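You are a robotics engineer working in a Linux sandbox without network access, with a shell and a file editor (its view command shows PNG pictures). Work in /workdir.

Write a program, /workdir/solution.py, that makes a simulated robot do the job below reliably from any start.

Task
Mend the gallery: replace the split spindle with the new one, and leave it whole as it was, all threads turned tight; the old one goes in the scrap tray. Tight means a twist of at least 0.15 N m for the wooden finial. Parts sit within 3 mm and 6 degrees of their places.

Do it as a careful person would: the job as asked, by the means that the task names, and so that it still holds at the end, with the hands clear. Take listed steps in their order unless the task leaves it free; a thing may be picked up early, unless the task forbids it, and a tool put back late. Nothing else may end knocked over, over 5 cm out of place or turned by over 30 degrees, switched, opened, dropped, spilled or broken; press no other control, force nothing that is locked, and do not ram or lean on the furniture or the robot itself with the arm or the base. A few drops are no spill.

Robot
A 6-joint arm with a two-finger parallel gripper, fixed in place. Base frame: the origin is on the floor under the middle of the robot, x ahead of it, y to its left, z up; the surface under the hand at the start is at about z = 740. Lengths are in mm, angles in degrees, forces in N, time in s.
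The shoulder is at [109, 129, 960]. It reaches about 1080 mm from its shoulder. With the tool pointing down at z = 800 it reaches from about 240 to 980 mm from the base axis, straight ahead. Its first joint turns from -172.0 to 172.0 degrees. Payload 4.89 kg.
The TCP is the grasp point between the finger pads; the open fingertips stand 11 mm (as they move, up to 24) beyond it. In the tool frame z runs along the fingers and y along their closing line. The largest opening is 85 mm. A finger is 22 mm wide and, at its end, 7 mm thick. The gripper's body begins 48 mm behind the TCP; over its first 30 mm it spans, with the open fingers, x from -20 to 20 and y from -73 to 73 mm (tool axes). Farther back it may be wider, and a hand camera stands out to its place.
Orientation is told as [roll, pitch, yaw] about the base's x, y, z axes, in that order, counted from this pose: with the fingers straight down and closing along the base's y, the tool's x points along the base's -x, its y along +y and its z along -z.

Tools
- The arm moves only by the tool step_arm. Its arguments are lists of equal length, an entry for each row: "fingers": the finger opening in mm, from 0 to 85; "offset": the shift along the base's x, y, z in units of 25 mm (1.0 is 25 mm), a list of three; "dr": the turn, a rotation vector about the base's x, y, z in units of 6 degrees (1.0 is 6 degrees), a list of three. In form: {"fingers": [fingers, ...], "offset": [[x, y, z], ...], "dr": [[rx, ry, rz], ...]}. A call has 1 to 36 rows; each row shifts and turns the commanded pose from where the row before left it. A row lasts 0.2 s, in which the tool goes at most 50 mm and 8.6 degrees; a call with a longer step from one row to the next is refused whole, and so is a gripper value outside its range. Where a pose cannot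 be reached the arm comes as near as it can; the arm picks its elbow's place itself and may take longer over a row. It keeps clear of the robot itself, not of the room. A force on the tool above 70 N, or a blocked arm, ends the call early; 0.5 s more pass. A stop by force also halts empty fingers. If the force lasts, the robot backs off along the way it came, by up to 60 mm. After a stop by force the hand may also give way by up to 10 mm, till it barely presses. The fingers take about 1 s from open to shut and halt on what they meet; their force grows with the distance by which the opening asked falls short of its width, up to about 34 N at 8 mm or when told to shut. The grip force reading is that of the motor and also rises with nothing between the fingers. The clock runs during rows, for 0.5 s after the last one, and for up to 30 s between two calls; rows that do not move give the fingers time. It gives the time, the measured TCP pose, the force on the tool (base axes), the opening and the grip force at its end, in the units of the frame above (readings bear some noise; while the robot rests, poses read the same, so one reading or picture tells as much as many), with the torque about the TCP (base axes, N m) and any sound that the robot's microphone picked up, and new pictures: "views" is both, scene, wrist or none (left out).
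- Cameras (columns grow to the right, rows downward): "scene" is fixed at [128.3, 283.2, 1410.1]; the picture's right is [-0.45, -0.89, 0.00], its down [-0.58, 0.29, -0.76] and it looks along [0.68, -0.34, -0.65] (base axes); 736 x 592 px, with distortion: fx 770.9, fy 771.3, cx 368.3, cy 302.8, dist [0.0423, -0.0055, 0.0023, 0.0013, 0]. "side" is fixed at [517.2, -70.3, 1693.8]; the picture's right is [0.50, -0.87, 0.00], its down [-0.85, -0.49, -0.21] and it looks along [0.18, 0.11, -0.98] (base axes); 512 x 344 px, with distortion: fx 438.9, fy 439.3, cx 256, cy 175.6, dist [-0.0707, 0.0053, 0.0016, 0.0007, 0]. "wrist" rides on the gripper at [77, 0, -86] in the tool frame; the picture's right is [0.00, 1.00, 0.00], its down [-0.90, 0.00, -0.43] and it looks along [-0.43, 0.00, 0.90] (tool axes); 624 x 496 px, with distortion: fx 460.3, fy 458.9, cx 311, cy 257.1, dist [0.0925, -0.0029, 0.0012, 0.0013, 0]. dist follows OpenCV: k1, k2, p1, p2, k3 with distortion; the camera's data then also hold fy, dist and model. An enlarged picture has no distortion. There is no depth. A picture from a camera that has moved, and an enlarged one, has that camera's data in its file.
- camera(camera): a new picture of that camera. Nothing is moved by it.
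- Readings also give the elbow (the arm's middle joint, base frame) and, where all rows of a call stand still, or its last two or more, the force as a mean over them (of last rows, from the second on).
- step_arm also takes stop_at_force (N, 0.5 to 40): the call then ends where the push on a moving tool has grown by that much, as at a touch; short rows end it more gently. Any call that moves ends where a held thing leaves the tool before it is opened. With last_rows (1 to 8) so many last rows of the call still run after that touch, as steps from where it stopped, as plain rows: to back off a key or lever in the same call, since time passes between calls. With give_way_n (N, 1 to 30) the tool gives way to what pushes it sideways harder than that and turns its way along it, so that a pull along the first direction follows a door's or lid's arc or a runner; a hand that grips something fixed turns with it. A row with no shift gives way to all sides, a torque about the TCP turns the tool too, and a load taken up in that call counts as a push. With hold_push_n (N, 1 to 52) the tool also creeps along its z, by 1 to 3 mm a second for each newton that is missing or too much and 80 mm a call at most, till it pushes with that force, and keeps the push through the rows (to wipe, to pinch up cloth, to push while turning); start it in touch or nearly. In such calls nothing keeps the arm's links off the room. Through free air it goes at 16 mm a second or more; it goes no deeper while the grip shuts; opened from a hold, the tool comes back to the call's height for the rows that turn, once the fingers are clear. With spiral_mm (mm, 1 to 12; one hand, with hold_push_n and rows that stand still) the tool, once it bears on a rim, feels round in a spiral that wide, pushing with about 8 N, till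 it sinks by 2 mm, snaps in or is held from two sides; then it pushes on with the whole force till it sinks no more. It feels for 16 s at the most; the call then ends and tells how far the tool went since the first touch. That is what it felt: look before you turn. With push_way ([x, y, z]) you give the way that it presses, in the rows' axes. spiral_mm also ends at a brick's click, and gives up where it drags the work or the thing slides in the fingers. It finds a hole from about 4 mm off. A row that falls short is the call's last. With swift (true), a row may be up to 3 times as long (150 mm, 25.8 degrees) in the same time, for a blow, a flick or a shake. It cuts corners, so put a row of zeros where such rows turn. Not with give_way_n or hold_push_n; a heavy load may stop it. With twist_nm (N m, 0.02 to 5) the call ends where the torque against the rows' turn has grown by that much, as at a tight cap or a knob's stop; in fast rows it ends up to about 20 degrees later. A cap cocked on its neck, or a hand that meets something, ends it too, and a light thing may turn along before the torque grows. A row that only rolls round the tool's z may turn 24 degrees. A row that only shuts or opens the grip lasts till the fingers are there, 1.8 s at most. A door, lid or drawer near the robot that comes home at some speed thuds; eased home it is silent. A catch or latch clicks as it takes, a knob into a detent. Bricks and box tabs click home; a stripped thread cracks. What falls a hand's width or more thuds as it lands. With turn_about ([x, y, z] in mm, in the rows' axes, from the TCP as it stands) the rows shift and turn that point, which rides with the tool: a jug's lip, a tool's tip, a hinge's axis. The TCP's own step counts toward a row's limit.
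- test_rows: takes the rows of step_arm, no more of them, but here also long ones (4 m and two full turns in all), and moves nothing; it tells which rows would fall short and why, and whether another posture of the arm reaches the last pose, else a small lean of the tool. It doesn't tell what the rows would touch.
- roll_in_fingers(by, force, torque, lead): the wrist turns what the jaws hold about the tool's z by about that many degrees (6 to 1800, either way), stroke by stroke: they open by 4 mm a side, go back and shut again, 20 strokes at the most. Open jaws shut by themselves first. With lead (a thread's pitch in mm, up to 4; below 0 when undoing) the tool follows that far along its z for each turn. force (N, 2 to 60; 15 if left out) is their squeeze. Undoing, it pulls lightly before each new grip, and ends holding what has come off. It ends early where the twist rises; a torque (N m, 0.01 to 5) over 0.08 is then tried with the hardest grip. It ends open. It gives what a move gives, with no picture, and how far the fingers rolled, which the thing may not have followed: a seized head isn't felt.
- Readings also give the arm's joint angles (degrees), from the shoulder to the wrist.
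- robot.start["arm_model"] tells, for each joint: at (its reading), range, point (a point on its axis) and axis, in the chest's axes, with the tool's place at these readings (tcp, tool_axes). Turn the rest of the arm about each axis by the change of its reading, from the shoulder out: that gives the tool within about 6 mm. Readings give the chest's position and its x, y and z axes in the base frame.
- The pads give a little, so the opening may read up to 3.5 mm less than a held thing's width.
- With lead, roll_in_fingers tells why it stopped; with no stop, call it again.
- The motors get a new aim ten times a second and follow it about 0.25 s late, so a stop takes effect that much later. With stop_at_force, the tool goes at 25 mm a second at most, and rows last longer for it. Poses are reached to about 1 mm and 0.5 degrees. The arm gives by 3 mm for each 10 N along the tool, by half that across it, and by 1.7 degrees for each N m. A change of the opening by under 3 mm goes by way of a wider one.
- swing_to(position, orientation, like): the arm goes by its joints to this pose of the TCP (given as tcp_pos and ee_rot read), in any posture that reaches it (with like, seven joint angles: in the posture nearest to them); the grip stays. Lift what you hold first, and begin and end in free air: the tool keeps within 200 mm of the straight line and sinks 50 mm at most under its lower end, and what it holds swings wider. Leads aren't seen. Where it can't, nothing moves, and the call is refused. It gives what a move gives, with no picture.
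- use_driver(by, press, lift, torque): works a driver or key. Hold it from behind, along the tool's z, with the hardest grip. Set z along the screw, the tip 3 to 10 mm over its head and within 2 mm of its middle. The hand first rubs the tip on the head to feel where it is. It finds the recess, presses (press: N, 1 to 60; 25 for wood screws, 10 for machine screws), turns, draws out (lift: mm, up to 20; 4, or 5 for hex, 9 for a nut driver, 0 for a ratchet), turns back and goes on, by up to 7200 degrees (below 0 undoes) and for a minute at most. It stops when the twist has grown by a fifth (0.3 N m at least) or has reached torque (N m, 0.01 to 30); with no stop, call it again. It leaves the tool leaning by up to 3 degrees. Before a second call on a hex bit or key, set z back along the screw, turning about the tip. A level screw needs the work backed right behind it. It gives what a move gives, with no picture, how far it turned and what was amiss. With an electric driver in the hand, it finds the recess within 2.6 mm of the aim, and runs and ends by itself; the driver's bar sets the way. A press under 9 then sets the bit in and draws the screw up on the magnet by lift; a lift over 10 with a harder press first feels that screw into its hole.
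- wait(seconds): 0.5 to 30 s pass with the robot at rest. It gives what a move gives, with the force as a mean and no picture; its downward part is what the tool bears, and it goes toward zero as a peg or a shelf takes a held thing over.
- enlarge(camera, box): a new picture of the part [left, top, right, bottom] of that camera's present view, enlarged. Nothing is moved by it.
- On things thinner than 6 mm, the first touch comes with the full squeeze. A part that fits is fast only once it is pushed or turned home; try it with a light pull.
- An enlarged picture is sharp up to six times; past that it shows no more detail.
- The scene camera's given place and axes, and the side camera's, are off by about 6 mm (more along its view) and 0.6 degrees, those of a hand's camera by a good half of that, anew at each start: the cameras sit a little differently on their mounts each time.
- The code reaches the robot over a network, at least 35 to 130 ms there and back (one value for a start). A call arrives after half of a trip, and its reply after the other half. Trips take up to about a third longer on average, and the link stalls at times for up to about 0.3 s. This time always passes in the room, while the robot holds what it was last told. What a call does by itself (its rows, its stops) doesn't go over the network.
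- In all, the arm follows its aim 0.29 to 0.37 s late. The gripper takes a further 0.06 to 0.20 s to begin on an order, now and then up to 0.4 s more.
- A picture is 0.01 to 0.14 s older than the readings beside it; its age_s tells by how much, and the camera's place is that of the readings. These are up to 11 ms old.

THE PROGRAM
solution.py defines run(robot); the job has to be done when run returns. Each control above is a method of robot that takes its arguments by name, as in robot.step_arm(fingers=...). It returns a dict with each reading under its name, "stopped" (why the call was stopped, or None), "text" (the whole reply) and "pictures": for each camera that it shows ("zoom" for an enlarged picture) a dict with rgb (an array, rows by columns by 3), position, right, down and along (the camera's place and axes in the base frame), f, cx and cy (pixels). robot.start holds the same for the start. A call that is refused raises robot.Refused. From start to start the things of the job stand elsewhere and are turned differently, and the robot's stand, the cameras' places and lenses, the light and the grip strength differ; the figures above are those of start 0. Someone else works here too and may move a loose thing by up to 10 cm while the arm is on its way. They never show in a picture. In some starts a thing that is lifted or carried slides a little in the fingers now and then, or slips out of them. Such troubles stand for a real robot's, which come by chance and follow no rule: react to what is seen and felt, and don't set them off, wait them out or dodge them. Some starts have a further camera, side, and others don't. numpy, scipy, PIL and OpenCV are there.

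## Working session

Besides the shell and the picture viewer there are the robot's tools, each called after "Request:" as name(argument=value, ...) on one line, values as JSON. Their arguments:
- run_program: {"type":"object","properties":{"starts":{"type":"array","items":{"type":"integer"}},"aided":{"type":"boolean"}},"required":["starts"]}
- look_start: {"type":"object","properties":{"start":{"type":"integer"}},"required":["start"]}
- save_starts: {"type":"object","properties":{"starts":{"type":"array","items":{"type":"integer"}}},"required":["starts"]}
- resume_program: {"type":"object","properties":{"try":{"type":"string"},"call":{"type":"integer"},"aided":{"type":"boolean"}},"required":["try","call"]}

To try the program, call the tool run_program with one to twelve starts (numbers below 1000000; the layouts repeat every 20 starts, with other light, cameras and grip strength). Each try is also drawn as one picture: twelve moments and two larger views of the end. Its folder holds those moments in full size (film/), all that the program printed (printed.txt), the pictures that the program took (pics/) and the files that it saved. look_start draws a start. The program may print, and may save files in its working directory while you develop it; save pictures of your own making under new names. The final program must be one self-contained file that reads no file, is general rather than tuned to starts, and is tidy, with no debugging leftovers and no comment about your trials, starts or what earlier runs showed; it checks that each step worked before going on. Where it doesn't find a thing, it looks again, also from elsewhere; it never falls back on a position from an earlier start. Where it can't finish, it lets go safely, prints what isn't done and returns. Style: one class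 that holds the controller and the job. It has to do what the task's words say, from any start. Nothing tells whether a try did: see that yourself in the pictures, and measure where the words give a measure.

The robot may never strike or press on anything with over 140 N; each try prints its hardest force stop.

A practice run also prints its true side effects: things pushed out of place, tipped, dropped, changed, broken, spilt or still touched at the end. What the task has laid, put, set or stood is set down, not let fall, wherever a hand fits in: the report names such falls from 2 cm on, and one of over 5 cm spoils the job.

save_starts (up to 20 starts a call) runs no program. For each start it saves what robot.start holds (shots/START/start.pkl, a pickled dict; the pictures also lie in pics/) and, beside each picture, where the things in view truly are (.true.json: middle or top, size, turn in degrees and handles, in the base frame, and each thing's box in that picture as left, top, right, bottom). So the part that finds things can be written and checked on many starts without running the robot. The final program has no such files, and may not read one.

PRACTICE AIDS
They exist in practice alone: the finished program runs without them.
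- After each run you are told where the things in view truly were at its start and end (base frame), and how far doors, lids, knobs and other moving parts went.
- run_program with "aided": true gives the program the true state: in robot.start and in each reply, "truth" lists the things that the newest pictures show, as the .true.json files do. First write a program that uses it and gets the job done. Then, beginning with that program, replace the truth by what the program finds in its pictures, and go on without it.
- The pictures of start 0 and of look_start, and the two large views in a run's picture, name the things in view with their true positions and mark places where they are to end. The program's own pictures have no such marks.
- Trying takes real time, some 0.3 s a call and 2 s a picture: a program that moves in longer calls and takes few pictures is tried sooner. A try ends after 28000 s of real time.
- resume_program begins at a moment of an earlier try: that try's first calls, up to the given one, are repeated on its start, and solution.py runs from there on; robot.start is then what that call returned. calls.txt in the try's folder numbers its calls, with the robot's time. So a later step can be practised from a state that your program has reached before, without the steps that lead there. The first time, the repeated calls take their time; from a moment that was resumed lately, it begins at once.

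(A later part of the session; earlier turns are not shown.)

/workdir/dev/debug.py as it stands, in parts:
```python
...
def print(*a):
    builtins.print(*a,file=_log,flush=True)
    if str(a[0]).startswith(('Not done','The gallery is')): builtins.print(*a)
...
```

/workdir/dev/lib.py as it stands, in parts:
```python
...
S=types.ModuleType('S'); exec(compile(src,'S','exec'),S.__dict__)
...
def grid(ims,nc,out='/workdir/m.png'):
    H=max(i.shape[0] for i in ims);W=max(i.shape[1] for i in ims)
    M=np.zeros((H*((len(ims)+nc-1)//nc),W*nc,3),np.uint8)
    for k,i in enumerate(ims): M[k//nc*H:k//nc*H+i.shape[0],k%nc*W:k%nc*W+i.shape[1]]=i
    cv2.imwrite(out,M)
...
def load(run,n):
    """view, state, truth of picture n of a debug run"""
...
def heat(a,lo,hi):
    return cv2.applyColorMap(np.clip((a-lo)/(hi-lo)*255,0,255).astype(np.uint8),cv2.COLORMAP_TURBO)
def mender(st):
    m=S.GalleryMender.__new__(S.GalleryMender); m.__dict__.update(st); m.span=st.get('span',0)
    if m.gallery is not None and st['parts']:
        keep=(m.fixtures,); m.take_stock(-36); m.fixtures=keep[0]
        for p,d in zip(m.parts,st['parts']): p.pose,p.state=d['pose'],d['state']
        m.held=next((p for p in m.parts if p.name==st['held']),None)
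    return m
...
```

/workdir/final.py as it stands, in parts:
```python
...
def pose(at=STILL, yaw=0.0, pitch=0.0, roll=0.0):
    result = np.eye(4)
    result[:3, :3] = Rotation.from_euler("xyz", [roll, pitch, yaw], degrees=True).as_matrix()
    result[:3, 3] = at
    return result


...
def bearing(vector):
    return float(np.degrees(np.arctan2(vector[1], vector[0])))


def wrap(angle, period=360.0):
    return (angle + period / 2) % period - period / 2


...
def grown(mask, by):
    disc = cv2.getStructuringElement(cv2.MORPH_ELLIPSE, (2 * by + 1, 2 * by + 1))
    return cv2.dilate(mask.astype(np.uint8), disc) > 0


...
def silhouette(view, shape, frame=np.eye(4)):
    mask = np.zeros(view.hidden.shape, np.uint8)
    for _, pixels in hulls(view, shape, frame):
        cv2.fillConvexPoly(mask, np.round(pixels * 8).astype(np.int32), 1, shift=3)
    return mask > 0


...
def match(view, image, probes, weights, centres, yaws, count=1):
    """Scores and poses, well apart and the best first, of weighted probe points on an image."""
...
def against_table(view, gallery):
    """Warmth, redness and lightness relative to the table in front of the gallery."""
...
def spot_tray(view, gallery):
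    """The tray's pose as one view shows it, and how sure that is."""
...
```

```bash
cd /workdir; cat dev/debug.py; cat dev/inject.py; cat dev/sub.py; cat dev/ev.sh dev/iv.sh dev/f.sh; cat dev/lib.py; ls runs | tail -30
```

```text
# ---- development hooks
import pickle, time, traceback, builtins
_log=open('log.txt','w')
def print(*a):
    builtins.print(*a,file=_log,flush=True)
    if str(a[0]).startswith(('Not done','The gallery is')): builtins.print(*a)
np.set_printoptions(suppress=True, precision=1, linewidth=200)
def _loc(m,T):
    if m.gallery is None: return T[:3,3].round(1)
    L=inv(m.gallery)@T
    return f"{L[:3,3].round(1)} y{bearing(L[:,0]):.1f} t{tilt_of(L):.1f}"
def _wrap(name,show=None):
    f=getattr(GalleryMender,name)
    def g(m,*a,**k):
        d=getattr(m,'_d',0); m._d=d+1
        nm=[getattr(x,'name',x if isinstance(x,(int,float,str)) else '') for x in a]
        t=time.process_time()
        try:
            r=f(m,*a,**k)
        except Exception as e:
            print(' '*d+f"!{name}{nm} t={m.reading['time']} call={getattr(m,'_n',0)} hand={_loc(m,m.hand())} o={m.reading['opening']} F={m.force()} {e!r}"); raise
        finally: m._d=d
        print(' '*d+f"{name}{nm} t={m.reading['time']} call={getattr(m,'_n',0)} hand={_loc(m,m.hand())} o={m.reading['opening']} F={m.force()} r={str(r)[:60] if r is not None else ''} {show(m,*a) if show else ''} cpu={time.process_time()-t:.1f}")
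        return r
    setattr(GalleryMender,name,g)
_pp=lambda m,p=None,*a: f"pose={_loc(m,(p or m.held).pose)} {(p or m.held).state}"
for n in 'make_room draw_out touch press comes_free strong_roll let_go unscrew start_thread screw_on scrap put_home park'.split(): _wrap(n)
for n in 'measure locate pick check_home check_grip'.split(): _wrap(n,_pp)
_wrap('find_tray',lambda m:_loc(m,m.tray))
_wrap('survey',lambda m:f"G={m.gallery[:3,3]} {bearing(m.gallery[:,0]):.2f} mount={m.mount[:3,3]} table={apply(inv(m.gallery),np.c_[m.table[:,0],np.full(len(m.table),740)]).min(0)}")
_roll=GalleryMender.roll
def roll(m,by,*a,**k):
    z=m.hand()[2,3]; r=_roll(m,by,*a,**k)
    if m.fingers==0: print(f"     roll {by:.0f} dz={m.hand()[2,3]-z:.1f} F={m.force()} T={m.reading['ft_torque'][2]} j6={m.reading['joint angles'][6]} {(r or '')[:60]}")
    return r
GalleryMender.roll=roll
_fit=fit
def fit(views,shape,start,spread,*a,**k):
    r=_fit(views,shape,start,spread,*a,**k)
    if len(views)>1 or (a and a[0][0]==16): print(f"      fit share={r[1]:.2f} moved={apply(r[0],middle(shape))-apply(start,middle(shape))} turn={turn_between(start,r[0])}")
    return r
_hd=hole_depth
def hole_depth(v,r,x):
    d=_hd(v,r,x)
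    if d==d: print(f"      hole {x} {d:.2f}")
    return d
class _Robot:
    def __init__(s,r): s._r=r; s.start=r.start; s.Refused=r.Refused; s.m=None; s.k=0; s.truth=None
    def __getattr__(s,n):
        f=getattr(s._r,n)
        def g(**k):
            s.m._n=getattr(s.m,'_n',0)+1
            r=f(**k)
            if n=='camera':
                m=s.m; p=dict(r['pictures'][k['camera']]); rgb=p.pop('rgb')
                name=f"v{m._n:03d}"; cv2.imwrite(name+'.png',rgb[:,:,::-1])
                st={a:b for a,b in vars(m).items() if a!='robot'}
                st=dict(st,parts=[dict(vars(q),shape=None,filling=None) for q in m.parts],held=m.held and m.held.name,finials=None,rail=None,old=None,new=None,fixed_wood=None)
                pickle.dump((p,k['camera'],st,r.get('truth')),open(name+'.pkl','wb'))
                if r.get('truth') and m.held is not None:
                    c=apply(m.held.pose,middle(m.held.shape))
                    T=[t for t in r['truth'] if 'centre' in t and norm(np.array(t['centre'])-c)<20]
                    for t in T: print('      held truth',t['name'],(np.array(t['centre'])-c)@m.hand()[:3,:3],t['tilt'],round(tilt_of(m.held.pose)))
            elif r.get('stopped') and 'as much as was asked' not in r['stopped']: print('      STOP',n,r['stopped'][:150])
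            if 'sound' in r or 'heard' in r.get('text',''): print('      SOUND',[l for l in r['text'].split('\n') if 'sound' in l or 'heard' in l])
            return r
        return g
def run(robot):
    r=_Robot(robot); r.m=GalleryMender(r); r.m.mend()


# ---- slip injection (practice only)
import random
_rng=random.Random(int(time.time()*1000)%100000)
INJ=dict(plan={},rows=0)
_send=GalleryMender.send
def send(m,poses,**o):
    key=(getattr(m,'_step',None))
    if m.held is None or 'hold_push_n' in o or key not in INJ['plan']: return _send(m,poses,**o)
    # distance-or-time budget
    prev=m.aim
    for k,p in enumerate(poses):
        d=norm(p[:3,3]-prev[:3,3]); prev=p
        INJ['plan'][key]-=(min(d,8)+d/4) if d>0.3 and apply(p@m.in_hand,m.held.middle)[2]>TABLE_Z+MINH else 0
        if INJ['plan'][key]<=0:
            del INJ['plan'][key]
            rows=[m.aim]+poses[:k+2]
            sh=np.array([b[:3,3]-a[:3,3] for a,b in zip(rows,rows[1:])]); tu=np.array([turn_between(a,b) for a,b in zip(rows,rows[1:])])
            f=[0.0 if i<k-1 else m.span+10 for i in range(len(sh))]
            if len(f)<3: f+=[m.span+10]*2; sh=np.vstack([sh,np.zeros((2,3))]); tu=np.vstack([tu,np.zeros((2,3))])
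            f,sh,tu=f[-36:],sh[-36:],tu[-36:]
            oo={a:b for a,b in o.items() if a=='stop_at_force'}
            print(f"INJECT {key} at part {_loc(m,p@m.in_hand)}")
            r=m.robot.step_arm(fingers=f,offset=(sh/25).round(5).tolist(),dr=(tu/6).round(5).tolist(),**oo)
            r=m.robot.wait(seconds=1.5)
            m.aim=rows[-1].copy(); r=dict(r,stopped='the held thing left the tool'); m.fingers=m.span+10
            m.note(r,0.5,np.ones(6,bool))
    return _send(m,poses,**o)
GalleryMender.send=send
_attempt=GalleryMender.attempt
BUDGET={'take off the left finial':300,'take off the right finial':300,'take off the hand rail':230,'lay the split spindle in the tray':330,
 'set the new spindle in':260,'put the hand rail back':260,'screw on the left finial':260,'screw on the right finial':260}
def attempt(m,name,step,*a):
    m._step=name
    if name in BUDGET and getattr(m,'_seen',None)==name: return _attempt(m,name,step,*a)
    m._seen=name
    if name in BUDGET and name in WHICH: INJ['plan'][name]=_rng.uniform(5,BUDGET[name]*SCALE)
    ok=_attempt(m,name,step,*a)
    print(f"STEP {name} {'ok' if ok else 'FAILED'}")
    if not ok and name in BUDGET and GO_ON:
        try:
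            if m.held is not None: m.park(m.held)
        except RuntimeError: return False
        return True if GO_ON else ok
    return ok and name!=LAST
GalleryMender.attempt=attempt
WHICH=set(BUDGET); GO_ON=False; LAST=None; MINH=90; SCALE=0.4
_locate=GalleryMender.locate
def locate(m,part,seen=()):
    lost=part.state=='lost' and not seen
    n0=getattr(m,'_n',0)
    try: _locate(m,part,seen)
    finally:
        if lost:
            import glob
            T={}
            for f in sorted(glob.glob('v*.pkl')):
                if int(f[1:-4])>n0:
                    for t in pickle.load(open(f,'rb'))[3] or []:
                        if 'centre' in t and (('finial' in t['name'])==('finial' in part.name)) and (('rail' in t['name'])==('rail' in part.name)) and (('split' in t['name'])==('split' in part.name)):
                            c=apply(inv(m.gallery),t['centre'])
                            if t['name']=='spindle' and abs(c[1])<2 and t['tilt']<4 and abs(c[0]+36)>5: continue
                            T[tuple(np.round(c/15))]=f"{c.round(0)} tilt{t['tilt']} yaw{wrap(t.get('yaw',0)-bearing(m.gallery[:,0])):.0f}"
            print(f"LANDED {part.name} calls {n0}-{m._n} truth {list(T.values())} found {part.state} mid {apply(inv(m.gallery)@part.pose,middle(part.shape)).round(0)} t{tilt_of(part.pose):.0f}")
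GalleryMender.locate=locate
def sub(f,pairs):
    f='/workdir/'+f
    s=open(f).read()
    for a,b in pairs:
        if isinstance(a,tuple):
            i=s.index(a[0]); j=s.index(a[1],i) if a[1] else len(s); s=s[:i]+b+s[j:]
        else:
            assert a in s,a
            s=s.replace(a,b)
    open(f,'w').write(s)
#!/bin/sh
# events of a run
for d in /workdir/runs/$1_start*; do f=$d/log.txt; [ -f $f ] || f=$d/printed.txt; echo "== $(basename $d) $(tail -1 $d/printed.txt | cut -c1-100)"; grep -E '^ *!|SOUND|left the tool|MOVED' $f | sed 's/ F=\[[^]]*\]//; s/RuntimeError//' | cut -c1-190 | head -${2:-8}; done
#!/bin/sh
for d in /workdir/runs/$1_start*; do echo "== $(basename $d)"; grep -E 'INJECT|LANDED|FAILED|^[a-zA-Z][a-z ]*: |STOP' $d/log.txt | grep -v -e slipped -e 'STOP.*torque' -e 'STOP.*it sank' -e INJECT | sed 's/\.\([] ]\)/\1/g; s/  */ /g' | awk '!s[$0]++' | cut -c1-${2:-220}; done
#!/bin/sh
# f.sh run 'from' 'to' n
awk "/$2/,/$3/" /workdir/runs/$1/log.txt | grep -v 'fit share' | grep -v 'measure\[' | head -${4:-20} | sed 's/ F=\[[^]]*\]//; s/\.\([] ]\)/\1/g; s/  */ /g; s/cpu=.*//; s/t=[0-9.]* //; s/RuntimeError//' | cut -c1-170
import sys,glob,json,pickle,types,time,os
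import numpy as np, cv2
src=''.join(open(f).read() for f in sorted(glob.glob('/workdir/src/[a-z]_*.py')))
S=types.ModuleType('S'); exec(compile(src,'S','exec'),S.__dict__)
np.set_printoptions(suppress=True,precision=2,linewidth=170)
def truth(s):
    al=[]
    for f in glob.glob(f'/workdir/shots/{s%20}/pics/*.true.json')+glob.glob(f'/workdir/shots/{s%20+20}/pics/*.true.json'): al+=json.load(open(f))['things']
    rail=[t for t in al if t['name']=='gallery hand rail'][0]
    R=S.pose(yaw=rail['yaw']); ab=S.apply(S.inv(R),rail['centre'])
    ab=np.array([round((ab[0]-20)/50)*50+20,round((ab[1]-5)/50)*50+5,740])
    G=R@S.pose(ab)
    t=[t for t in al if t['name']=='scrap tray' and 'top' in t][0]
    return G,S.pose(t['top'][:2]+[740],t['yaw'])
def draw(view,shape,frame,scale=1,img=None,col=(0,255,0)):
    im=np.clip(view.rgb[:,:,::-1]*1.4,0,255).astype(np.uint8).copy() if img is None else img
    if img is None: im=cv2.resize(im,None,fx=scale,fy=scale,interpolation=cv2.INTER_CUBIC)
    p,n=S.outline(view,shape,frame,view.hidden)
    for q in S.project(view,S.apply(frame,p)):
        cv2.circle(im,tuple(np.round(((q+.5)*scale-.5)*8).astype(int).tolist()),4,col,-1,shift=3)
    return im
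def grid(ims,nc,out='/workdir/m.png'):
    H=max(i.shape[0] for i in ims);W=max(i.shape[1] for i in ims)
    M=np.zeros((H*((len(ims)+nc-1)//nc),W*nc,3),np.uint8)
    for k,i in enumerate(ims): M[k//nc*H:k//nc*H+i.shape[0],k%nc*W:k%nc*W+i.shape[1]]=i
    cv2.imwrite(out,M)
def load_views(d):
    out,pics=pickle.load(open(d+'/views.pkl','rb')); V=[]
    for p,h,o in out:
        M0=S.inv(out[0][1])@S.camera_of(out[0][0]); v=S.make_view(p,h@M0); v.hidden|=S.silhouette(v,S.finger_shape(o),h); v.hand=h; V.append(v)
    return V
def six(T):
    from scipy.spatial.transform import Rotation
    return np.concatenate([T[:3,3],Rotation.from_matrix(T[:3,:3]).as_rotvec(degrees=True)])
def load(run,n):
    """view, state, truth of picture n of a debug run"""
    f=f'/workdir/runs/{run}/v{n:03d}'
    p,cam,st,tr=pickle.load(open(f+'.pkl','rb')); p=dict(p,rgb=cv2.imread(f+'.png')[:,:,::-1].copy())
    r=st['reading']; a,b,c=r['ee_rot']; hand=S.pose(r['tcp_pos'],c,b,a)
    if cam=='wrist':
        v=S.make_view(p,hand@st['mount']); v.hidden|=S.silhouette(v,S.finger_shape(r['opening']),hand)
    else: v=S.make_view(p,S.camera_of(p))
    v.hand=hand; v.cam=cam
    return v,st,tr
def heat(a,lo,hi):
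    return cv2.applyColorMap(np.clip((a-lo)/(hi-lo)*255,0,255).astype(np.uint8),cv2.COLORMAP_TURBO)
def mender(st):
    m=S.GalleryMender.__new__(S.GalleryMender); m.__dict__.update(st); m.span=st.get('span',0)
    if m.gallery is not None and st['parts']:
        keep=(m.fixtures,); m.take_stock(-36); m.fixtures=keep[0]
        for p,d in zip(m.parts,st['parts']): p.pose,p.state=d['pose'],d['state']
        m.held=next((p for p in m.parts if p.name==st['held']),None)
    return m
def loc(m,T):
    L=S.inv(m.gallery)@T
    return f"{L[:3,3].round(1)} y{S.bearing(L[:,0]):.1f} t{S.tilt_of(L):.1f}"
017_start107
017_start108
017_start110
017_start111
017_start112
017_start115
017_start117
017_start119
018_start200
018_start201
018_start202
018_start204
018_start205
018_start207
018_start213
018_start214
019_start220
019_start221
019_start223
019_start226
019_start228
019_start229
019_start232
019_start238
020_start220
020_start221
020_start223
020_start226
020_start229
020_start232
```

```bash
cd /workdir; grep -nE 'find_tray|INJECT|LANDED|draw_out|STOP|^[a-zA-Z][a-z ]*: |STEP' runs/020_start221/log.txt | grep -v -e 'STOP.*torque' -e 'STOP.*it sank' | sed 's/ F=\[[^]]*\]//; s/\.\([] ]\)/\1/g; s/  */ /g; s/cpu=.*//; s/t=[0-9.]* //; s/RuntimeError//' | cut -c1-200 | head -70
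```

```text
8: find_tray[] call=29 hand=[149.7 -96.1 259.1] y89.8 t0.3 o=85.2 r= [151.5 -85.5 0 ] y97.6 t0.0 
10:STEP Find the things ok
11:find_tray[] call=32 hand=[151.3 -86.1 189.1] y89.8 t0.3 o=85.2 r= [148.5 -85.5 0 ] y94.6 t0.0 
27:INJECT take off the left finial at part [-109.1 -19.8 144.1] y-130.1 t0.1
30:take off the left finial: the left finial slipped from the fingers
31:find_tray[] call=90 hand=[150 -85.8 189.5] y90.1 t0.1 o=85.0 r= [150 -87 0] y96.1 t0.0 
37:LANDED left finial calls 90-97 truth ['[-209 -51 11] tilt90 yaw152', '[110 0 134] tilt0 yaw0'] found loose mid [-209 -51 11] t88
64:STEP take off the left finial ok
65:find_tray[] call=140 hand=[148.8 -88 188.6] y89.9 t0.2 o=85.1 r= [150 -87 0] y97.6 t0.0 
81:INJECT take off the right finial at part [ 91.1 -21.5 144 ] y-170.3 t0.1
83:take off the right finial: the right finial slipped from the fingers
84:find_tray[] call=200 hand=[149.9 -86.1 189.8] y90.0 t0.2 o=85.2 r= [178.5 -83 0 ] y94.6 t0.0 
90:LANDED right finial calls 200-207 truth ['[-101 -160 19] tilt0 yaw120', '[ 97 -84 16] tilt121 yaw179'] found loose mid [ 97 -83 15] t122
92: draw_out['right finial'] call=213 hand=[ 90.8 -87.1 105 ] y-150.2 t0.0 o=0.0 r= 
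100: draw_out['right finial'] call=226 hand=[ 91.5 -86.5 103.9] y-150.2 t0.2 o=0.0 r= 
108: draw_out['right finial'] call=239 hand=[ 85 -87.5 81.9] y-165.2 t0.1 o=0.1 r= 
123:take off the right finial: the right finial slipped from the fingers
124:find_tray[] call=271 hand=[ 226 -156.5 187.3] y90.3 t0.7 o=85.4 r= [ 224 -157 0] y134.1 t0.0 
130:LANDED right finial calls 271-281 truth ['[-101 -160 19] tilt0 yaw120', '[ 224 -130 15] tilt90 yaw-78'] found loose mid [ 223 -130 15] t89
132: draw_out['right finial'] call=287 hand=[ 221.2 -133.2 89.7] y-74.9 t12.2 o=0.0 r= 
180:STEP take off the right finial ok
181:find_tray[] call=360 hand=[ 223.1 -156.7 187.6] y89.8 t0.0 o=85.2 r= [ 224 -161.5 0 ] y135.6 t0.0 
182:INJECT take off the hand rail at part [ 0.6 0.1 112.6] y0.0 t0.0
184:take off the hand rail: the hand rail slipped from the fingers
185:find_tray[] call=373 hand=[ 223.9 -162.6 188.2] y90.0 t0.1 o=85.0 r= [ 224 -161.5 0 ] y135.6 t0.0 
203:LANDED hand rail calls 373-380 truth ['[ -0 0 107] tilt0 yaw0'] found loose mid [ 0 1 108] t0
214:STEP take off the hand rail ok
219:INJECT lay the split spindle in the tray at part [ 2.7 -41.5 137.3] y11.2 t12.7
221: !find_tray[] call=409 hand=[ 12.9 -38 219.4] y25.0 t35.0 o=23.3 ('the split spindle slipped from the fingers')
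223:lay the split spindle in the tray: the split spindle slipped from the fingers
232:LANDED split spindle calls 410-420 truth ['[-48 -50 6] tilt91 yaw-92'] found loose mid [-49 -50 6] t91
271: draw_out['split spindle'] call=456 hand=[-48.4 -85.1 74 ] y-89.8 t25.0 o=0.3 r= 
286: find_tray[] call=475 hand=[ 226.3 -160.8 189.8] y90.1 t0.4 o=12.6 r= [ 227 -164.5 0 ] y137.1 t0.0 
294: find_tray[] call=491 hand=[ 226.7 -163.4 187.6] y89.9 t0.2 o=85.0 r= [ 224 -163 0] y131.1 t0.0 
296:STEP lay the split spindle in the tray ok
297:STEP take out the split spindle ok
308:INJECT set the new spindle in at part [-139 -100.9 130 ] y89.8 t0.0
311:set the new spindle in: the new spindle slipped from the fingers
317:LANDED new spindle calls 511-521 truth ['[-128 -67 20] tilt98 yaw-29', '[166 213 132] tilt0 yaw-14', '[ 225 -162 12] tilt0 yaw136'] found loose mid [-128 -66 20] t99
348:STEP set the new spindle in ok
374:INJECT put the hand rail back at part [191 -50.1 148 ] y-19.7 t0.0
376:put the hand rail back: the hand rail slipped from the fingers
397:LANDED hand rail calls 590-600 truth ['[243 -59 22] tilt8 yaw-28'] found loose mid [243 -59 22] t8
410:STEP put the hand rail back ok
421:INJECT screw on the left finial at part [-100.7 -160.1 145 ] y105.0 t0.0
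424:screw on the left finial: the left finial slipped from the fingers
431:LANDED left finial calls 643-653 truth ['[-101 -162 19] tilt0 yaw121', '[ 109 -141 19] tilt0 yaw-110'] found loose mid [-101 -162 21] t0
454:STEP screw on the left finial ok
465:INJECT screw on the right finial at part [ 108.6 -139.5 145 ] y90.0 t0.0
469:screw on the right finial: the right finial slipped from the fingers
476:LANDED right finial calls 727-737 truth ['[-110 -0 134] tilt0 yaw-125', '[ 108 -140 19] tilt0 yaw-71'] found loose mid [ 108 -139 20] t0
498:STEP screw on the right finial ok
507: find_tray[] call=802 hand=[ 224.3 -164.8 188.7] y90.2 t0.0 o=85.3 r= [ 225.5 -161.5 0 ] y131.6 t0.0 
509:STEP have the split spindle in the tray ok
510:STEP Withdraw ok
```

```bash
cd /workdir; cat dev/track.py; cat dev/t_plan.py; cat runs/020_start221/printed.txt | tail -5; ls runs/020_start221 | grep -v '^v' ; ls dev
```

```text
from lib import *
run,name=sys.argv[1],sys.argv[2]; lo,hi=int(sys.argv[3]),int(sys.argv[4])
for n in sorted(int(f[-7:-4]) for f in glob.glob(f'/workdir/runs/{run}/v*.pkl')):
    if not lo<=n<=hi: continue
    p,cam,st,tr=pickle.load(open(f'/workdir/runs/{run}/v{n:03d}.pkl','rb')); G=S.inv(st['gallery'])
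    print(n,st['reading']['time'],'hand',S.apply(G,st['reading']['tcp_pos']).round(),[(S.apply(G,t['centre']).round(),round(t['yaw']+S.bearing(G[:,0])),t['tilt']) for t in tr or [] if name in t['name'] and 'centre' in t])
import sys,re; sys.path.insert(0,'/workdir/dev')
from lib import *
from t_meas import events,views,true_of
import warnings; warnings.simplefilter('ignore')
def plan(m,p):
    s=''
    for k in range(7):
        t=time.time(); w=m.best_grip(p)
        if w is None:
            near=[o for o in m.parts if o is not p and o.state=='loose' and S.distance(S.apply(p.pose,p.filling),[S.bounds(o.shape,o.pose)])<45 and m.best_grip(o)]
            if near:
                o=near[0]; f,g=m.best_grip(o); m.hold(o,g.hand)
                fr=m.parking_place(o,g.hand,g.width+13,[S.bounds(S.block((-50,50),(-50,50),(0,100)),S.pose(np.append(S.apply(p.pose,p.middle)[:2],740)))]); m.held=None
                if fr is None: s+=' NO ASIDE'; break
                o.pose=fr; o.state='loose'; s+=f' aside({o.name} {loc(m,fr)})'; continue
            rec=[]; m.set_fingers=lambda o:0; m.travel=lambda h:rec.append(h); m.touch=lambda *a:0; m.rise=lambda *a:0; m.send=lambda *a,**k:0
            m.way=lambda a,b,c:rec.append((b-a)[:3,3])
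            try: m.draw_out(p)
            except RuntimeError: s+=' NO DRAW'; break
            s+=f" draw(t{S.tilt_of(rec[0]):.0f} way{(rec[1]@m.gallery[:3,:3])[:2].round(0)} {time.time()-t:.0f}s)"; p.pose=S.shifted(p.pose,rec[1]); continue
        f,g=w; m.hold(p,g.hand); m.span=g.width; p.pose=f; s+=f" grip(t{S.tilt_of(f@g.hand):.0f} rel{S.tilt_of(g.hand):.0f} w{g.width:.0f})"
        if m.held_well(p): s+=' OK'; break
        fr=m.parking_place(p,g.hand,g.width+13,[])
        if fr is None: s+=' NO PARK'; break
        p.pose=fr; p.state='loose'; m.held=None; s+=f" park({S.apply(S.inv(m.gallery)@fr,p.middle)[:2].round(0)} t{S.tilt_of(fr):.0f} {time.time()-t:.0f}s)"
    return s.replace('. ',' ').replace('.]',']')
if __name__=='__main__':
  for run,name,a,b,tr,fo in events(sys.argv[1]):
    if len(sys.argv)>2 and not re.search(sys.argv[2],run+name): continue
    V=views(run,a,b)[-3:]; m=mender(V[-1][1]); p=[q for q in m.parts if q.name==name][0]
    c=S.apply(m.gallery,[float(x) for x in re.search(r'\[(.*)\]',fo)[1].split()])
    t=min(true_of(m,name,V),key=lambda t:S.norm(np.array(t['centre'])-c))
    vs=[S.view_for(p,v[0]) for v in V]; oth=m.wood_around(p)
    g=S.spot(vs[2],p,oth)+S.spot(vs[0],p,oth); g=min(g,key=lambda g:S.norm(S.apply(g[1],p.middle)-c))[1] if g else p.home
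    if S.norm(c-S.apply(p.home,p.middle))<5: g=p.home
    m.views_of=lambda *a:[v[0] for v in V]
    ok=m.measure(p,g,oth); e=S.norm(S.apply(p.pose,p.middle)-t['centre'])
    s=plan(m,p) if ok else 'NOT FOUND'
    if e>2.5 or s.count('grip')!=1 or 'draw' in s or 'OK' not in s or abs(t['tilt']-S.tilt_of(p.pose))>5 and t['tilt']>0: print(run[-3:],name,t['tilt'],f"e{e:.1f}",s)
The gallery is mended.
calls.txt
film
film.png
log.txt
pics
printed.txt
solution.py
base.py
col.py
debug.py
e1.py
e10.py
e2.py
e3.py
e4.py
e5.py
e6.py
e7.py
e8.py
e9.py
ev.sh
f.sh
inject.py
iv.sh
lib.py
mont.py
rect.py
src_017
sub.py
t1.py
t2.py
t3.py
t4.py
t5.py
t6.py
t7.py
t8.py
t9.py
t_meas.py
t_plan.py
tq.py
track.py
x1.py
```

```bash
cd /workdir; sed -n 79,135p runs/020_start221/log.txt | grep -v 'fit share' | sed 's/\.\([] ]\)/\1/g; s/  */ /g; s/cpu=.*//; s/RuntimeError//' | cut -c1-200; cd dev; python track.py 020_start221 tray 130 290
```

```text
 comes_free[] t=337.9 call=192 hand=[110.2 -0.4 161.6] y-139.7 t0.3 o=23.2 F=[ 0.2 0.3 -0.1] r=True 
unscrew['right finial'] t=339.2 call=193 hand=[109.7 -1.1 172.9] y-139.7 t0.3 o=23.2 F=[-0.1 0 0.3] r= 
INJECT take off the right finial at part [ 91.1 -21.5 144 ] y-170.3 t0.1
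!park['right finial'] t=344.3 call=195 hand=[ 86.5 -27.7 172.7] y-177.8 t0.3 o=33.9 F=[ 0.2 -0.1 -0 ] ('the right finial slipped from the fingers')
take off the right finial: the right finial slipped from the fingers
find_tray[] t=352.4 call=200 hand=[149.9 -86.1 189.8] y90.0 t0.2 o=85.2 F=[ 0.3 -0.8 -0.6] r= [178.5 -83 0 ] y94.6 t0.0 
 measure['right finial', '', ''] t=358.5 call=207 hand=[108.4 -69.6 197.6] y90.0 t0.3 o=85.2 F=[ 0.8 -0.4 -0.2] r=True pose=[ 94.9 -100.3 26.3] y-98.7 t121.6 loose 
locate['right finial', ''] t=358.5 call=207 hand=[108.4 -69.6 197.6] y90.0 t0.3 o=85.2 F=[ 0.8 -0.4 -0.2] r= pose=[ 94.9 -100.3 26.3] y-98.7 t121.6 loose 
LANDED right finial calls 200-207 truth ['[-101 -160 19] tilt0 yaw120', '[ 97 -84 16] tilt121 yaw179'] found loose mid [ 97 -83 15] t122
 touch[np.float64(43.850945145626866), 2] t=374.4 call=211 hand=[129.7 -63.6 63.9] y-150.2 t0.0 o=0.0 F=[ 0.1 -1.3 0.1] r=True 
 draw_out['right finial'] t=380.3 call=213 hand=[ 90.8 -87.1 105 ] y-150.2 t0.0 o=0.0 F=[ 0.4 -1 0.7] r= 
make_room['right finial'] t=380.3 call=213 hand=[ 90.8 -87.1 105 ] y-150.2 t0.0 o=0.0 F=[ 0.4 -1 0.7] r= 
 measure['right finial', '', ''] t=388.7 call=220 hand=[ 97.1 -153.8 202.5] y90.0 t0.2 o=85.2 F=[-0.3 -0.1 0.6] r=True pose=[ 94.9 -100.9 27.1] y-99.0 t120.7 loose 
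locate['right finial', ''] t=388.7 call=220 hand=[ 97.1 -153.8 202.5] y90.0 t0.2 o=85.2 F=[-0.3 -0.1 0.6] r= pose=[ 94.9 -100.9 27.1] y-99.0 t120.7 loose 
 touch[np.float64(43.65282991066247), 2] t=403.7 call=224 hand=[131 -63.4 64.3] y-150.2 t0.1 o=0.0 F=[-0.1 -0.9 -0.2] r=True 
 draw_out['right finial'] t=409.5 call=226 hand=[ 91.5 -86.5 103.9] y-150.2 t0.2 o=0.0 F=[ 0 -0.5 -0.6] r= 
make_room['right finial'] t=409.5 call=226 hand=[ 91.5 -86.5 103.9] y-150.2 t0.2 o=0.0 F=[ 0 -0.5 -0.6] r= 
 measure['right finial', '', ''] t=417.9 call=233 hand=[ 97.7 -153.2 199.5] y90.1 t0.2 o=84.8 F=[-0.3 -0.5 -0.3] r=True pose=[ 94.8 -100.6 26.7] y-105.0 t120.3 loose 
locate['right finial', ''] t=417.9 call=233 hand=[ 97.7 -153.2 199.5] y90.1 t0.2 o=84.8 F=[-0.3 -0.5 -0.3] r= pose=[ 94.8 -100.6 26.7] y-105.0 t120.3 loose 
 touch[np.float64(44.07129161200744), 2] t=434.3 call=237 hand=[128.4 -75.6 40.8] y-165.2 t0.1 o=0.1 F=[-0.6 0 -0.1] r=False 
 draw_out['right finial'] t=439.9 call=239 hand=[ 85 -87.5 81.9] y-165.2 t0.1 o=0.1 F=[ 0.1 -0.2 0.3] r= 
make_room['right finial'] t=439.9 call=239 hand=[ 85 -87.5 81.9] y-165.2 t0.1 o=0.1 F=[ 0.1 -0.2 0.3] r= 
 measure['right finial', '', ''] t=448.0 call=246 hand=[ 97.7 -152.7 199.3] y90.2 t0.2 o=85.3 F=[0 0.6 0.5] r=True pose=[ 68 -121.9 16.9] y-5.2 t90.4 loose 
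locate['right finial', ''] t=448.0 call=246 hand=[ 97.7 -152.7 199.3] y90.2 t0.2 o=85.3 F=[0 0.6 0.5] r= pose=[ 68 -121.9 16.9] y-5.2 t90.4 loose 
pick['right finial', '', ''] t=465.3 call=254 hand=[ 67 -102 55] y97.6 t0.7 o=25.3 F=[ 0.3 -0.7 -1.8] r= pose=[ 69.5 -121.2 40.1] y-108.9 t90.6 held 
 held truth wooden finial [-0.1 -1.4 -1.7] 90 91
check_grip[] t=465.3 call=255 hand=[ 67 -102 55] y97.6 t0.7 o=25.3 F=[ 0.3 -0.7 -1.8] r= pose=[ 69.5 -121.2 40.1] y-108.9 t90.6 held 
 check_grip[] t=470.5 call=258 hand=[ 77.4 -95.6 66.1] y176.2 t1.6 o=21.0 F=[ 13.3 -17.5 0.2] r= pose=[ 96.8 -97.2 51.4] y-46.3 t91.2 held 
 touch[55, 3] t=472.9 call=260 hand=[ 80.4 -96.6 61 ] y177.1 t2.4 o=19.8 F=[12.4 -6.7 0.6] r=True 
!park['right finial'] t=481.5 call=262 hand=[ 285.4 -127.3 74.4] y-43.8 t1.0 o=2.8 F=[ 0.8 -0.6 -1.4] ('the right finial slipped from the fingers')
take off the right finial: the right finial slipped from the fingers
find_tray[] t=495.4 call=271 hand=[ 226 -156.5 187.3] y90.3 t0.7 o=85.4 F=[0 0.4 0.2] r= [ 224 -157 0] y134.1 t0.0 
 measure['right finial', '', ''] t=506.6 call=281 hand=[ 220.1 -200 198.6] y90.3 t0.3 o=85.4 F=[-0.1 1.3 0.8] r=True pose=[ 243.5 -125.9 15.2] y-129.8 t89.3 loose 
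locate['right finial', ''] t=506.6 call=281 hand=[ 220.1 -200 198.6] y90.3 t0.3 o=85.4 F=[-0.1 1.3 0.8] r= pose=[ 243.5 -125.9 15.2] y-129.8 t89.3 loose 
LANDED right finial calls 271-281 truth ['[-101 -160 19] tilt0 yaw120', '[ 224 -130 15] tilt90 yaw-78'] found loose mid [ 223 -130 15] t89
 touch[np.float64(34.93816767360488), 2] t=522.8 call=285 hand=[ 217.2 -111.3 49.6] y-74.9 t12.2 o=0.0 F=[0.2 0.6 0.7] r=True 
 draw_out['right finial'] t=527.0 call=287 hand=[ 221.2 -133.2 89.7] y-74.9 t12.2 o=0.0 F=[-0.2 -0.5 0.1] r= 
make_room['right finial'] t=527.0 call=287 hand=[ 221.2 -133.2 89.7] y-74.9 t12.2 o=0.0 F=[-0.2 -0.5 0.1] r= 
130 218.4 hand [ -99. -160.   54.] [(array([150., -86.,  12.]), -86, 0)]
133 223.5 hand [ -99. -160.   68.] [(array([150., -86.,  12.]), -86, 0)]
140 235.9 hand [149. -88. 189.] [(array([150., -86.,  12.]), -86, 0)]
200 352.4 hand [150. -86. 190.] [(array([150., -86.,  12.]), -86, 0)]
203 355.4 hand [ 63.   0. 199.] [(array([150., -86.,  12.]), -86, 0)]
205 357.1 hand [155.   0. 199.] [(array([150., -86.,  12.]), -86, 0)]
207 358.5 hand [108. -70. 198.] [(array([150., -86.,  12.]), -86, 0)]
216 385.8 hand [ 52. -82. 200.] [(array([150., -86.,  12.]), -86, 0)]
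218 387.2 hand [143. -84. 200.] [(array([150., -86.,  12.]), -86, 0)]
220 388.7 hand [  97. -154.  203.] [(array([150., -86.,  12.]), -86, 0)]
229 415.0 hand [ 54. -83. 200.] [(array([150., -86.,  12.]), -86, 0)]
231 416.4 hand [141. -82. 197.] [(array([150., -86.,  12.]), -86, 0)]
233 417.9 hand [  98. -153.  200.] [(array([150., -86.,  12.]), -86, 0)]
242 445.0 hand [ 54. -83. 200.] [(array([118., -91.,  12.]), -83, 0)]
244 446.5 hand [144. -84. 198.] [(array([118., -91.,  12.]), -83, 0)]
246 448.0 hand [  98. -153.  199.] [(array([118., -91.,  12.]), -83, 0)]
250 454.3 hand [  65. -101.   76.] [(array([118., -91.,  12.]), -83, 0)]
255 465.3 hand [  67. -102.   55.] [(array([123., -90.,  35.]), -82, 0)]
258 470.5 hand [ 77. -96.  66.] [(array([134., -56.,  43.]), -43, 2)]
267 491.4 hand [176. -82. 190.] [(array([ 225., -162.,   12.]), 136, 0)]
269 493.5 hand [ 239. -124.  188.] [(array([ 225., -162.,   12.]), 136, 0)]
271 495.4 hand [ 226. -156.  187.] [(array([ 225., -162.,   12.]), 136, 0)]
274 498.8 hand [ 285. -127.  290.] [(array([ 225., -162.,   12.]), 136, 0)]
277 503.6 hand [ 177. -129.  199.] [(array([ 225., -162.,   12.]), 136, 0)]
279 505.1 hand [ 268. -129.  200.] [(array([ 225., -162.,   12.]), 136, 0)]
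281 506.6 hand [ 220. -200.  199.] [(array([ 225., -162.,   12.]), 136, 0)]
290 533.4 hand [ 177. -130.  199.] [(array([ 225., -162.,   12.]), 136, 0)]
```

```bash
cd /workdir/dev; cat > t_tray_show.py <<'EOF'
from lib import *
ims=[]
for a in sys.argv[1:]:
    run,n=a.split(':'); v,st,tr=load(run,int(n))
    warm,_,light=S.against_table(v,st['gallery'])
    steel=np.clip(-warm/0.3-light/1.2,0,1)*(warm<0.1)*(light<-0.1)
    ims+=[np.clip(v.rgb[:,:,::-1]*1.2,0,255).astype(np.uint8),heat(steel,0,1),heat(warm,-0.5,0.3)]
grid(ims,3)
EOF
python t_tray_show.py 020_start221:200 020_start221:140
```

```text
(no output)
```

View /workdir/m.png

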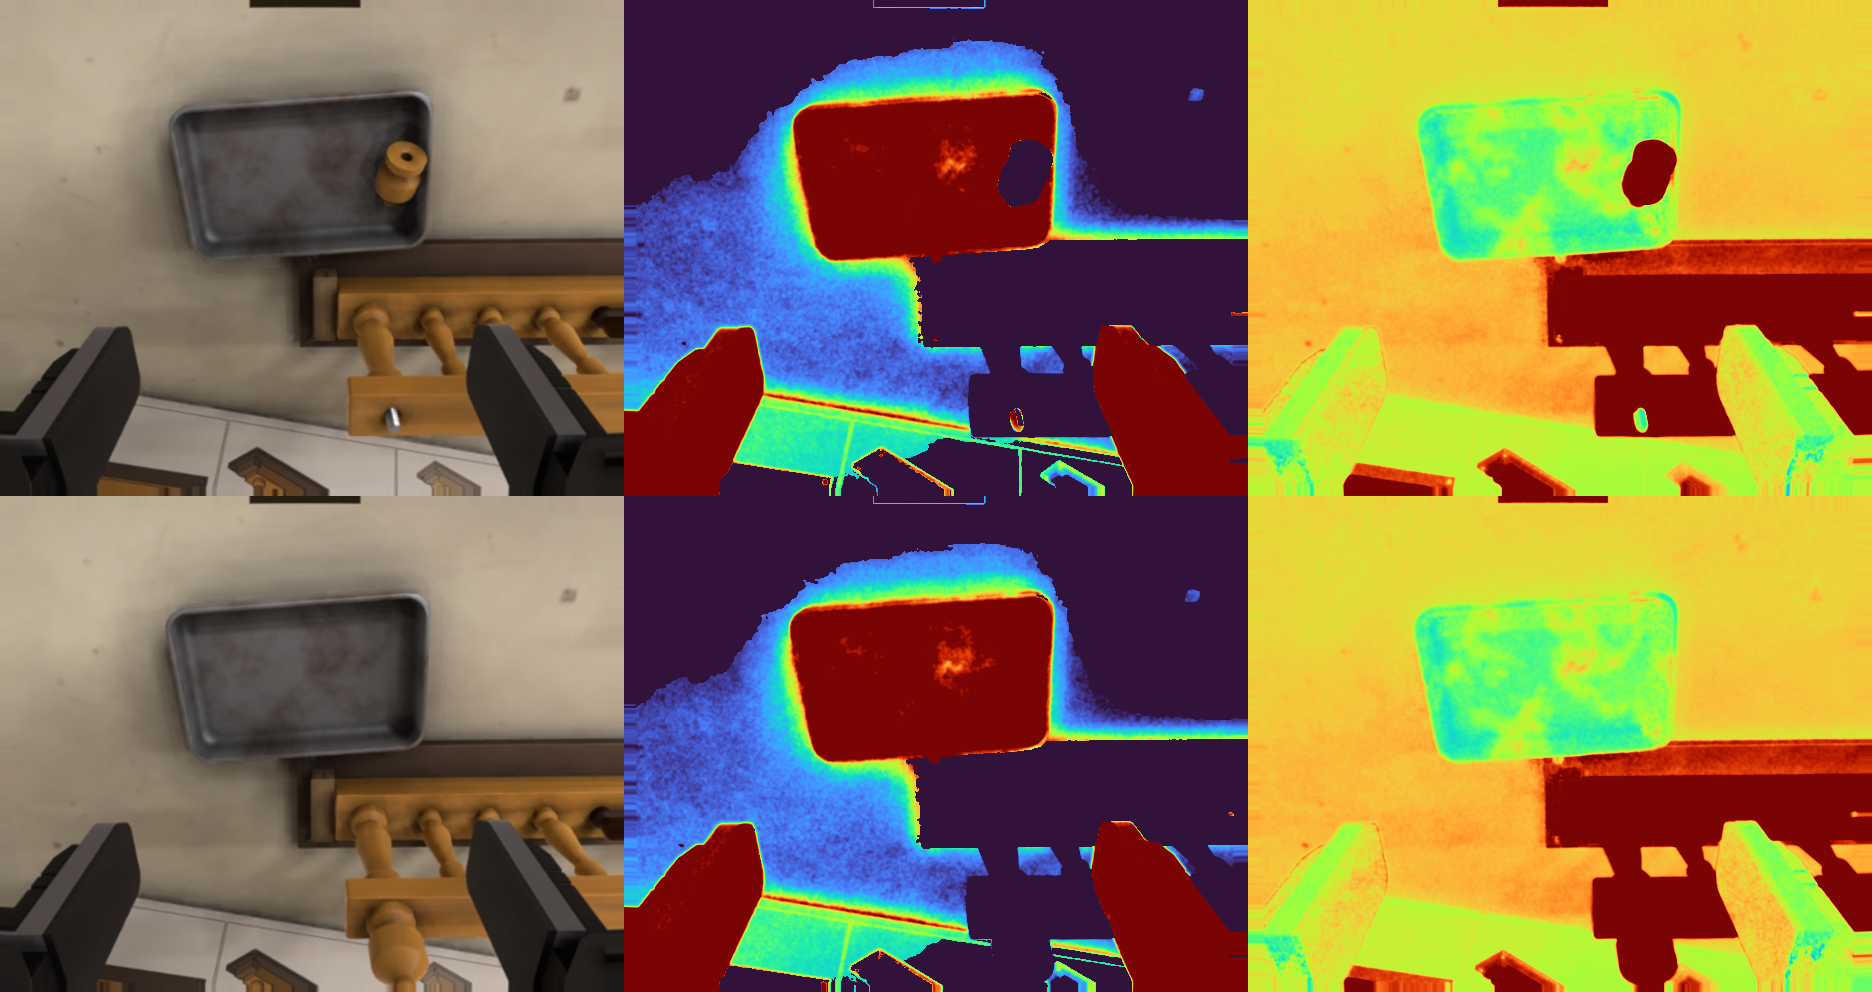

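```bash
cd /workdir/dev; cat > t_tray.py <<'EOF'
from lib import *
import re
from multiprocessing import Pool
def cases():
    for d in sorted(glob.glob('/workdir/runs/01[6-9]_start*')+glob.glob('/workdir/runs/02*_start*')):
        if not os.path.exists(d+'/log.txt'): continue
        for l in open(d+'/log.txt'):
            m=re.match(r' *find_tray\[\] t=\S+ call=(\d+)',l)
            if m and os.path.exists(f'{d}/v{int(m[1]):03d}.pkl'): yield os.path.basename(d),int(m[1])
def one(c):
    v,st,tr=load(*c)
    T=[t for t in tr or [] if t['name']=='scrap tray' and 'centre' in t]
    if not T or v.cam!='wrist' or T[0]['tilt']>3: return None
    m=mender(st)
    if m.held is not None: v.hidden|=S.grown(S.silhouette(v,m.held.shape,m.held.pose),8)
    t0=time.time(); f,q=S.spot_tray(v,st['gallery'])
    e=(f[:3,3]-T[0]['centre'])@S.pose(yaw=T[0]['yaw'])[:3,:3]
    return c,e[0],e[1],S.wrap(S.bearing(f[:,0])-T[0]['yaw'],90),q,time.time()-t0
if __name__=='__main__':
    cv2.setNumThreads(1)
    with Pool(os.cpu_count()) as p: R=[r for r in p.map(one,list(cases())) if r]
    A=np.array([r[1:] for r in R]); print(len(A),'mean',A.mean(0),'sd',A.std(0),'max',np.abs(A).max(0),'minq',np.sort(A[:,3])[:5])
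    for r in sorted(R,key=lambda r:-np.hypot(r[1],r[2])-abs(r[3]))[:8]: print(r[0],np.array(r[1:]))
EOF
nproc; OMP_NUM_THREADS=1 python t_tray.py; python - <<'EOF'
import pickle
print([t for t in pickle.load(open('/workdir/runs/020_start221/v200.pkl','rb'))[3] if 'tray' in t['name']])
EOF
```

```text
2
190 mean [-0.13 -0.02 -0.26  0.66  0.48] sd [1.12 3.09 2.32 0.04 0.05] max [ 6.43 28.47 26.5   0.74  0.66] minq [0.56 0.58 0.58 0.59 0.59]
('018_start201', 305) [ -6.43  10.87 -26.5    0.58   0.46]
('020_start221', 200) [-0.48 28.47  0.5   0.59  0.48]
('020_start226', 337) [  0.22 -20.72   0.     0.69   0.45]
('020_start221', 271) [ 4.67 -2.94 -2.    0.61  0.46]
('018_start202', 249) [-2.39 -0.39  5.    0.7   0.61]
('020_start232', 87) [-3.11  2.29 -3.    0.62  0.46]
('020_start226', 353) [ 0.25 -5.22 -1.5   0.67  0.45]
('020_start226', 29) [ 0.25 -6.72  0.    0.67  0.45]
[{'name': 'scrap tray', 'top': [420.0, 569.0, 744.0], 'size': [80.0, 130.0], 'yaw': -86.0}, {'name': 'scrap tray', 'centre': [420.0, 569.0, 753.0], 'size': [90.0, 140.0, 26.0], 'yaw': -86.0, 'tilt': 0, 'foot_top_z': [740.0, 766.0]}]
```

```bash
cd /workdir/dev; python t_tray_show.py 018_start201:305 020_start226:337 020_start226:29
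```

```text
(no output)
```

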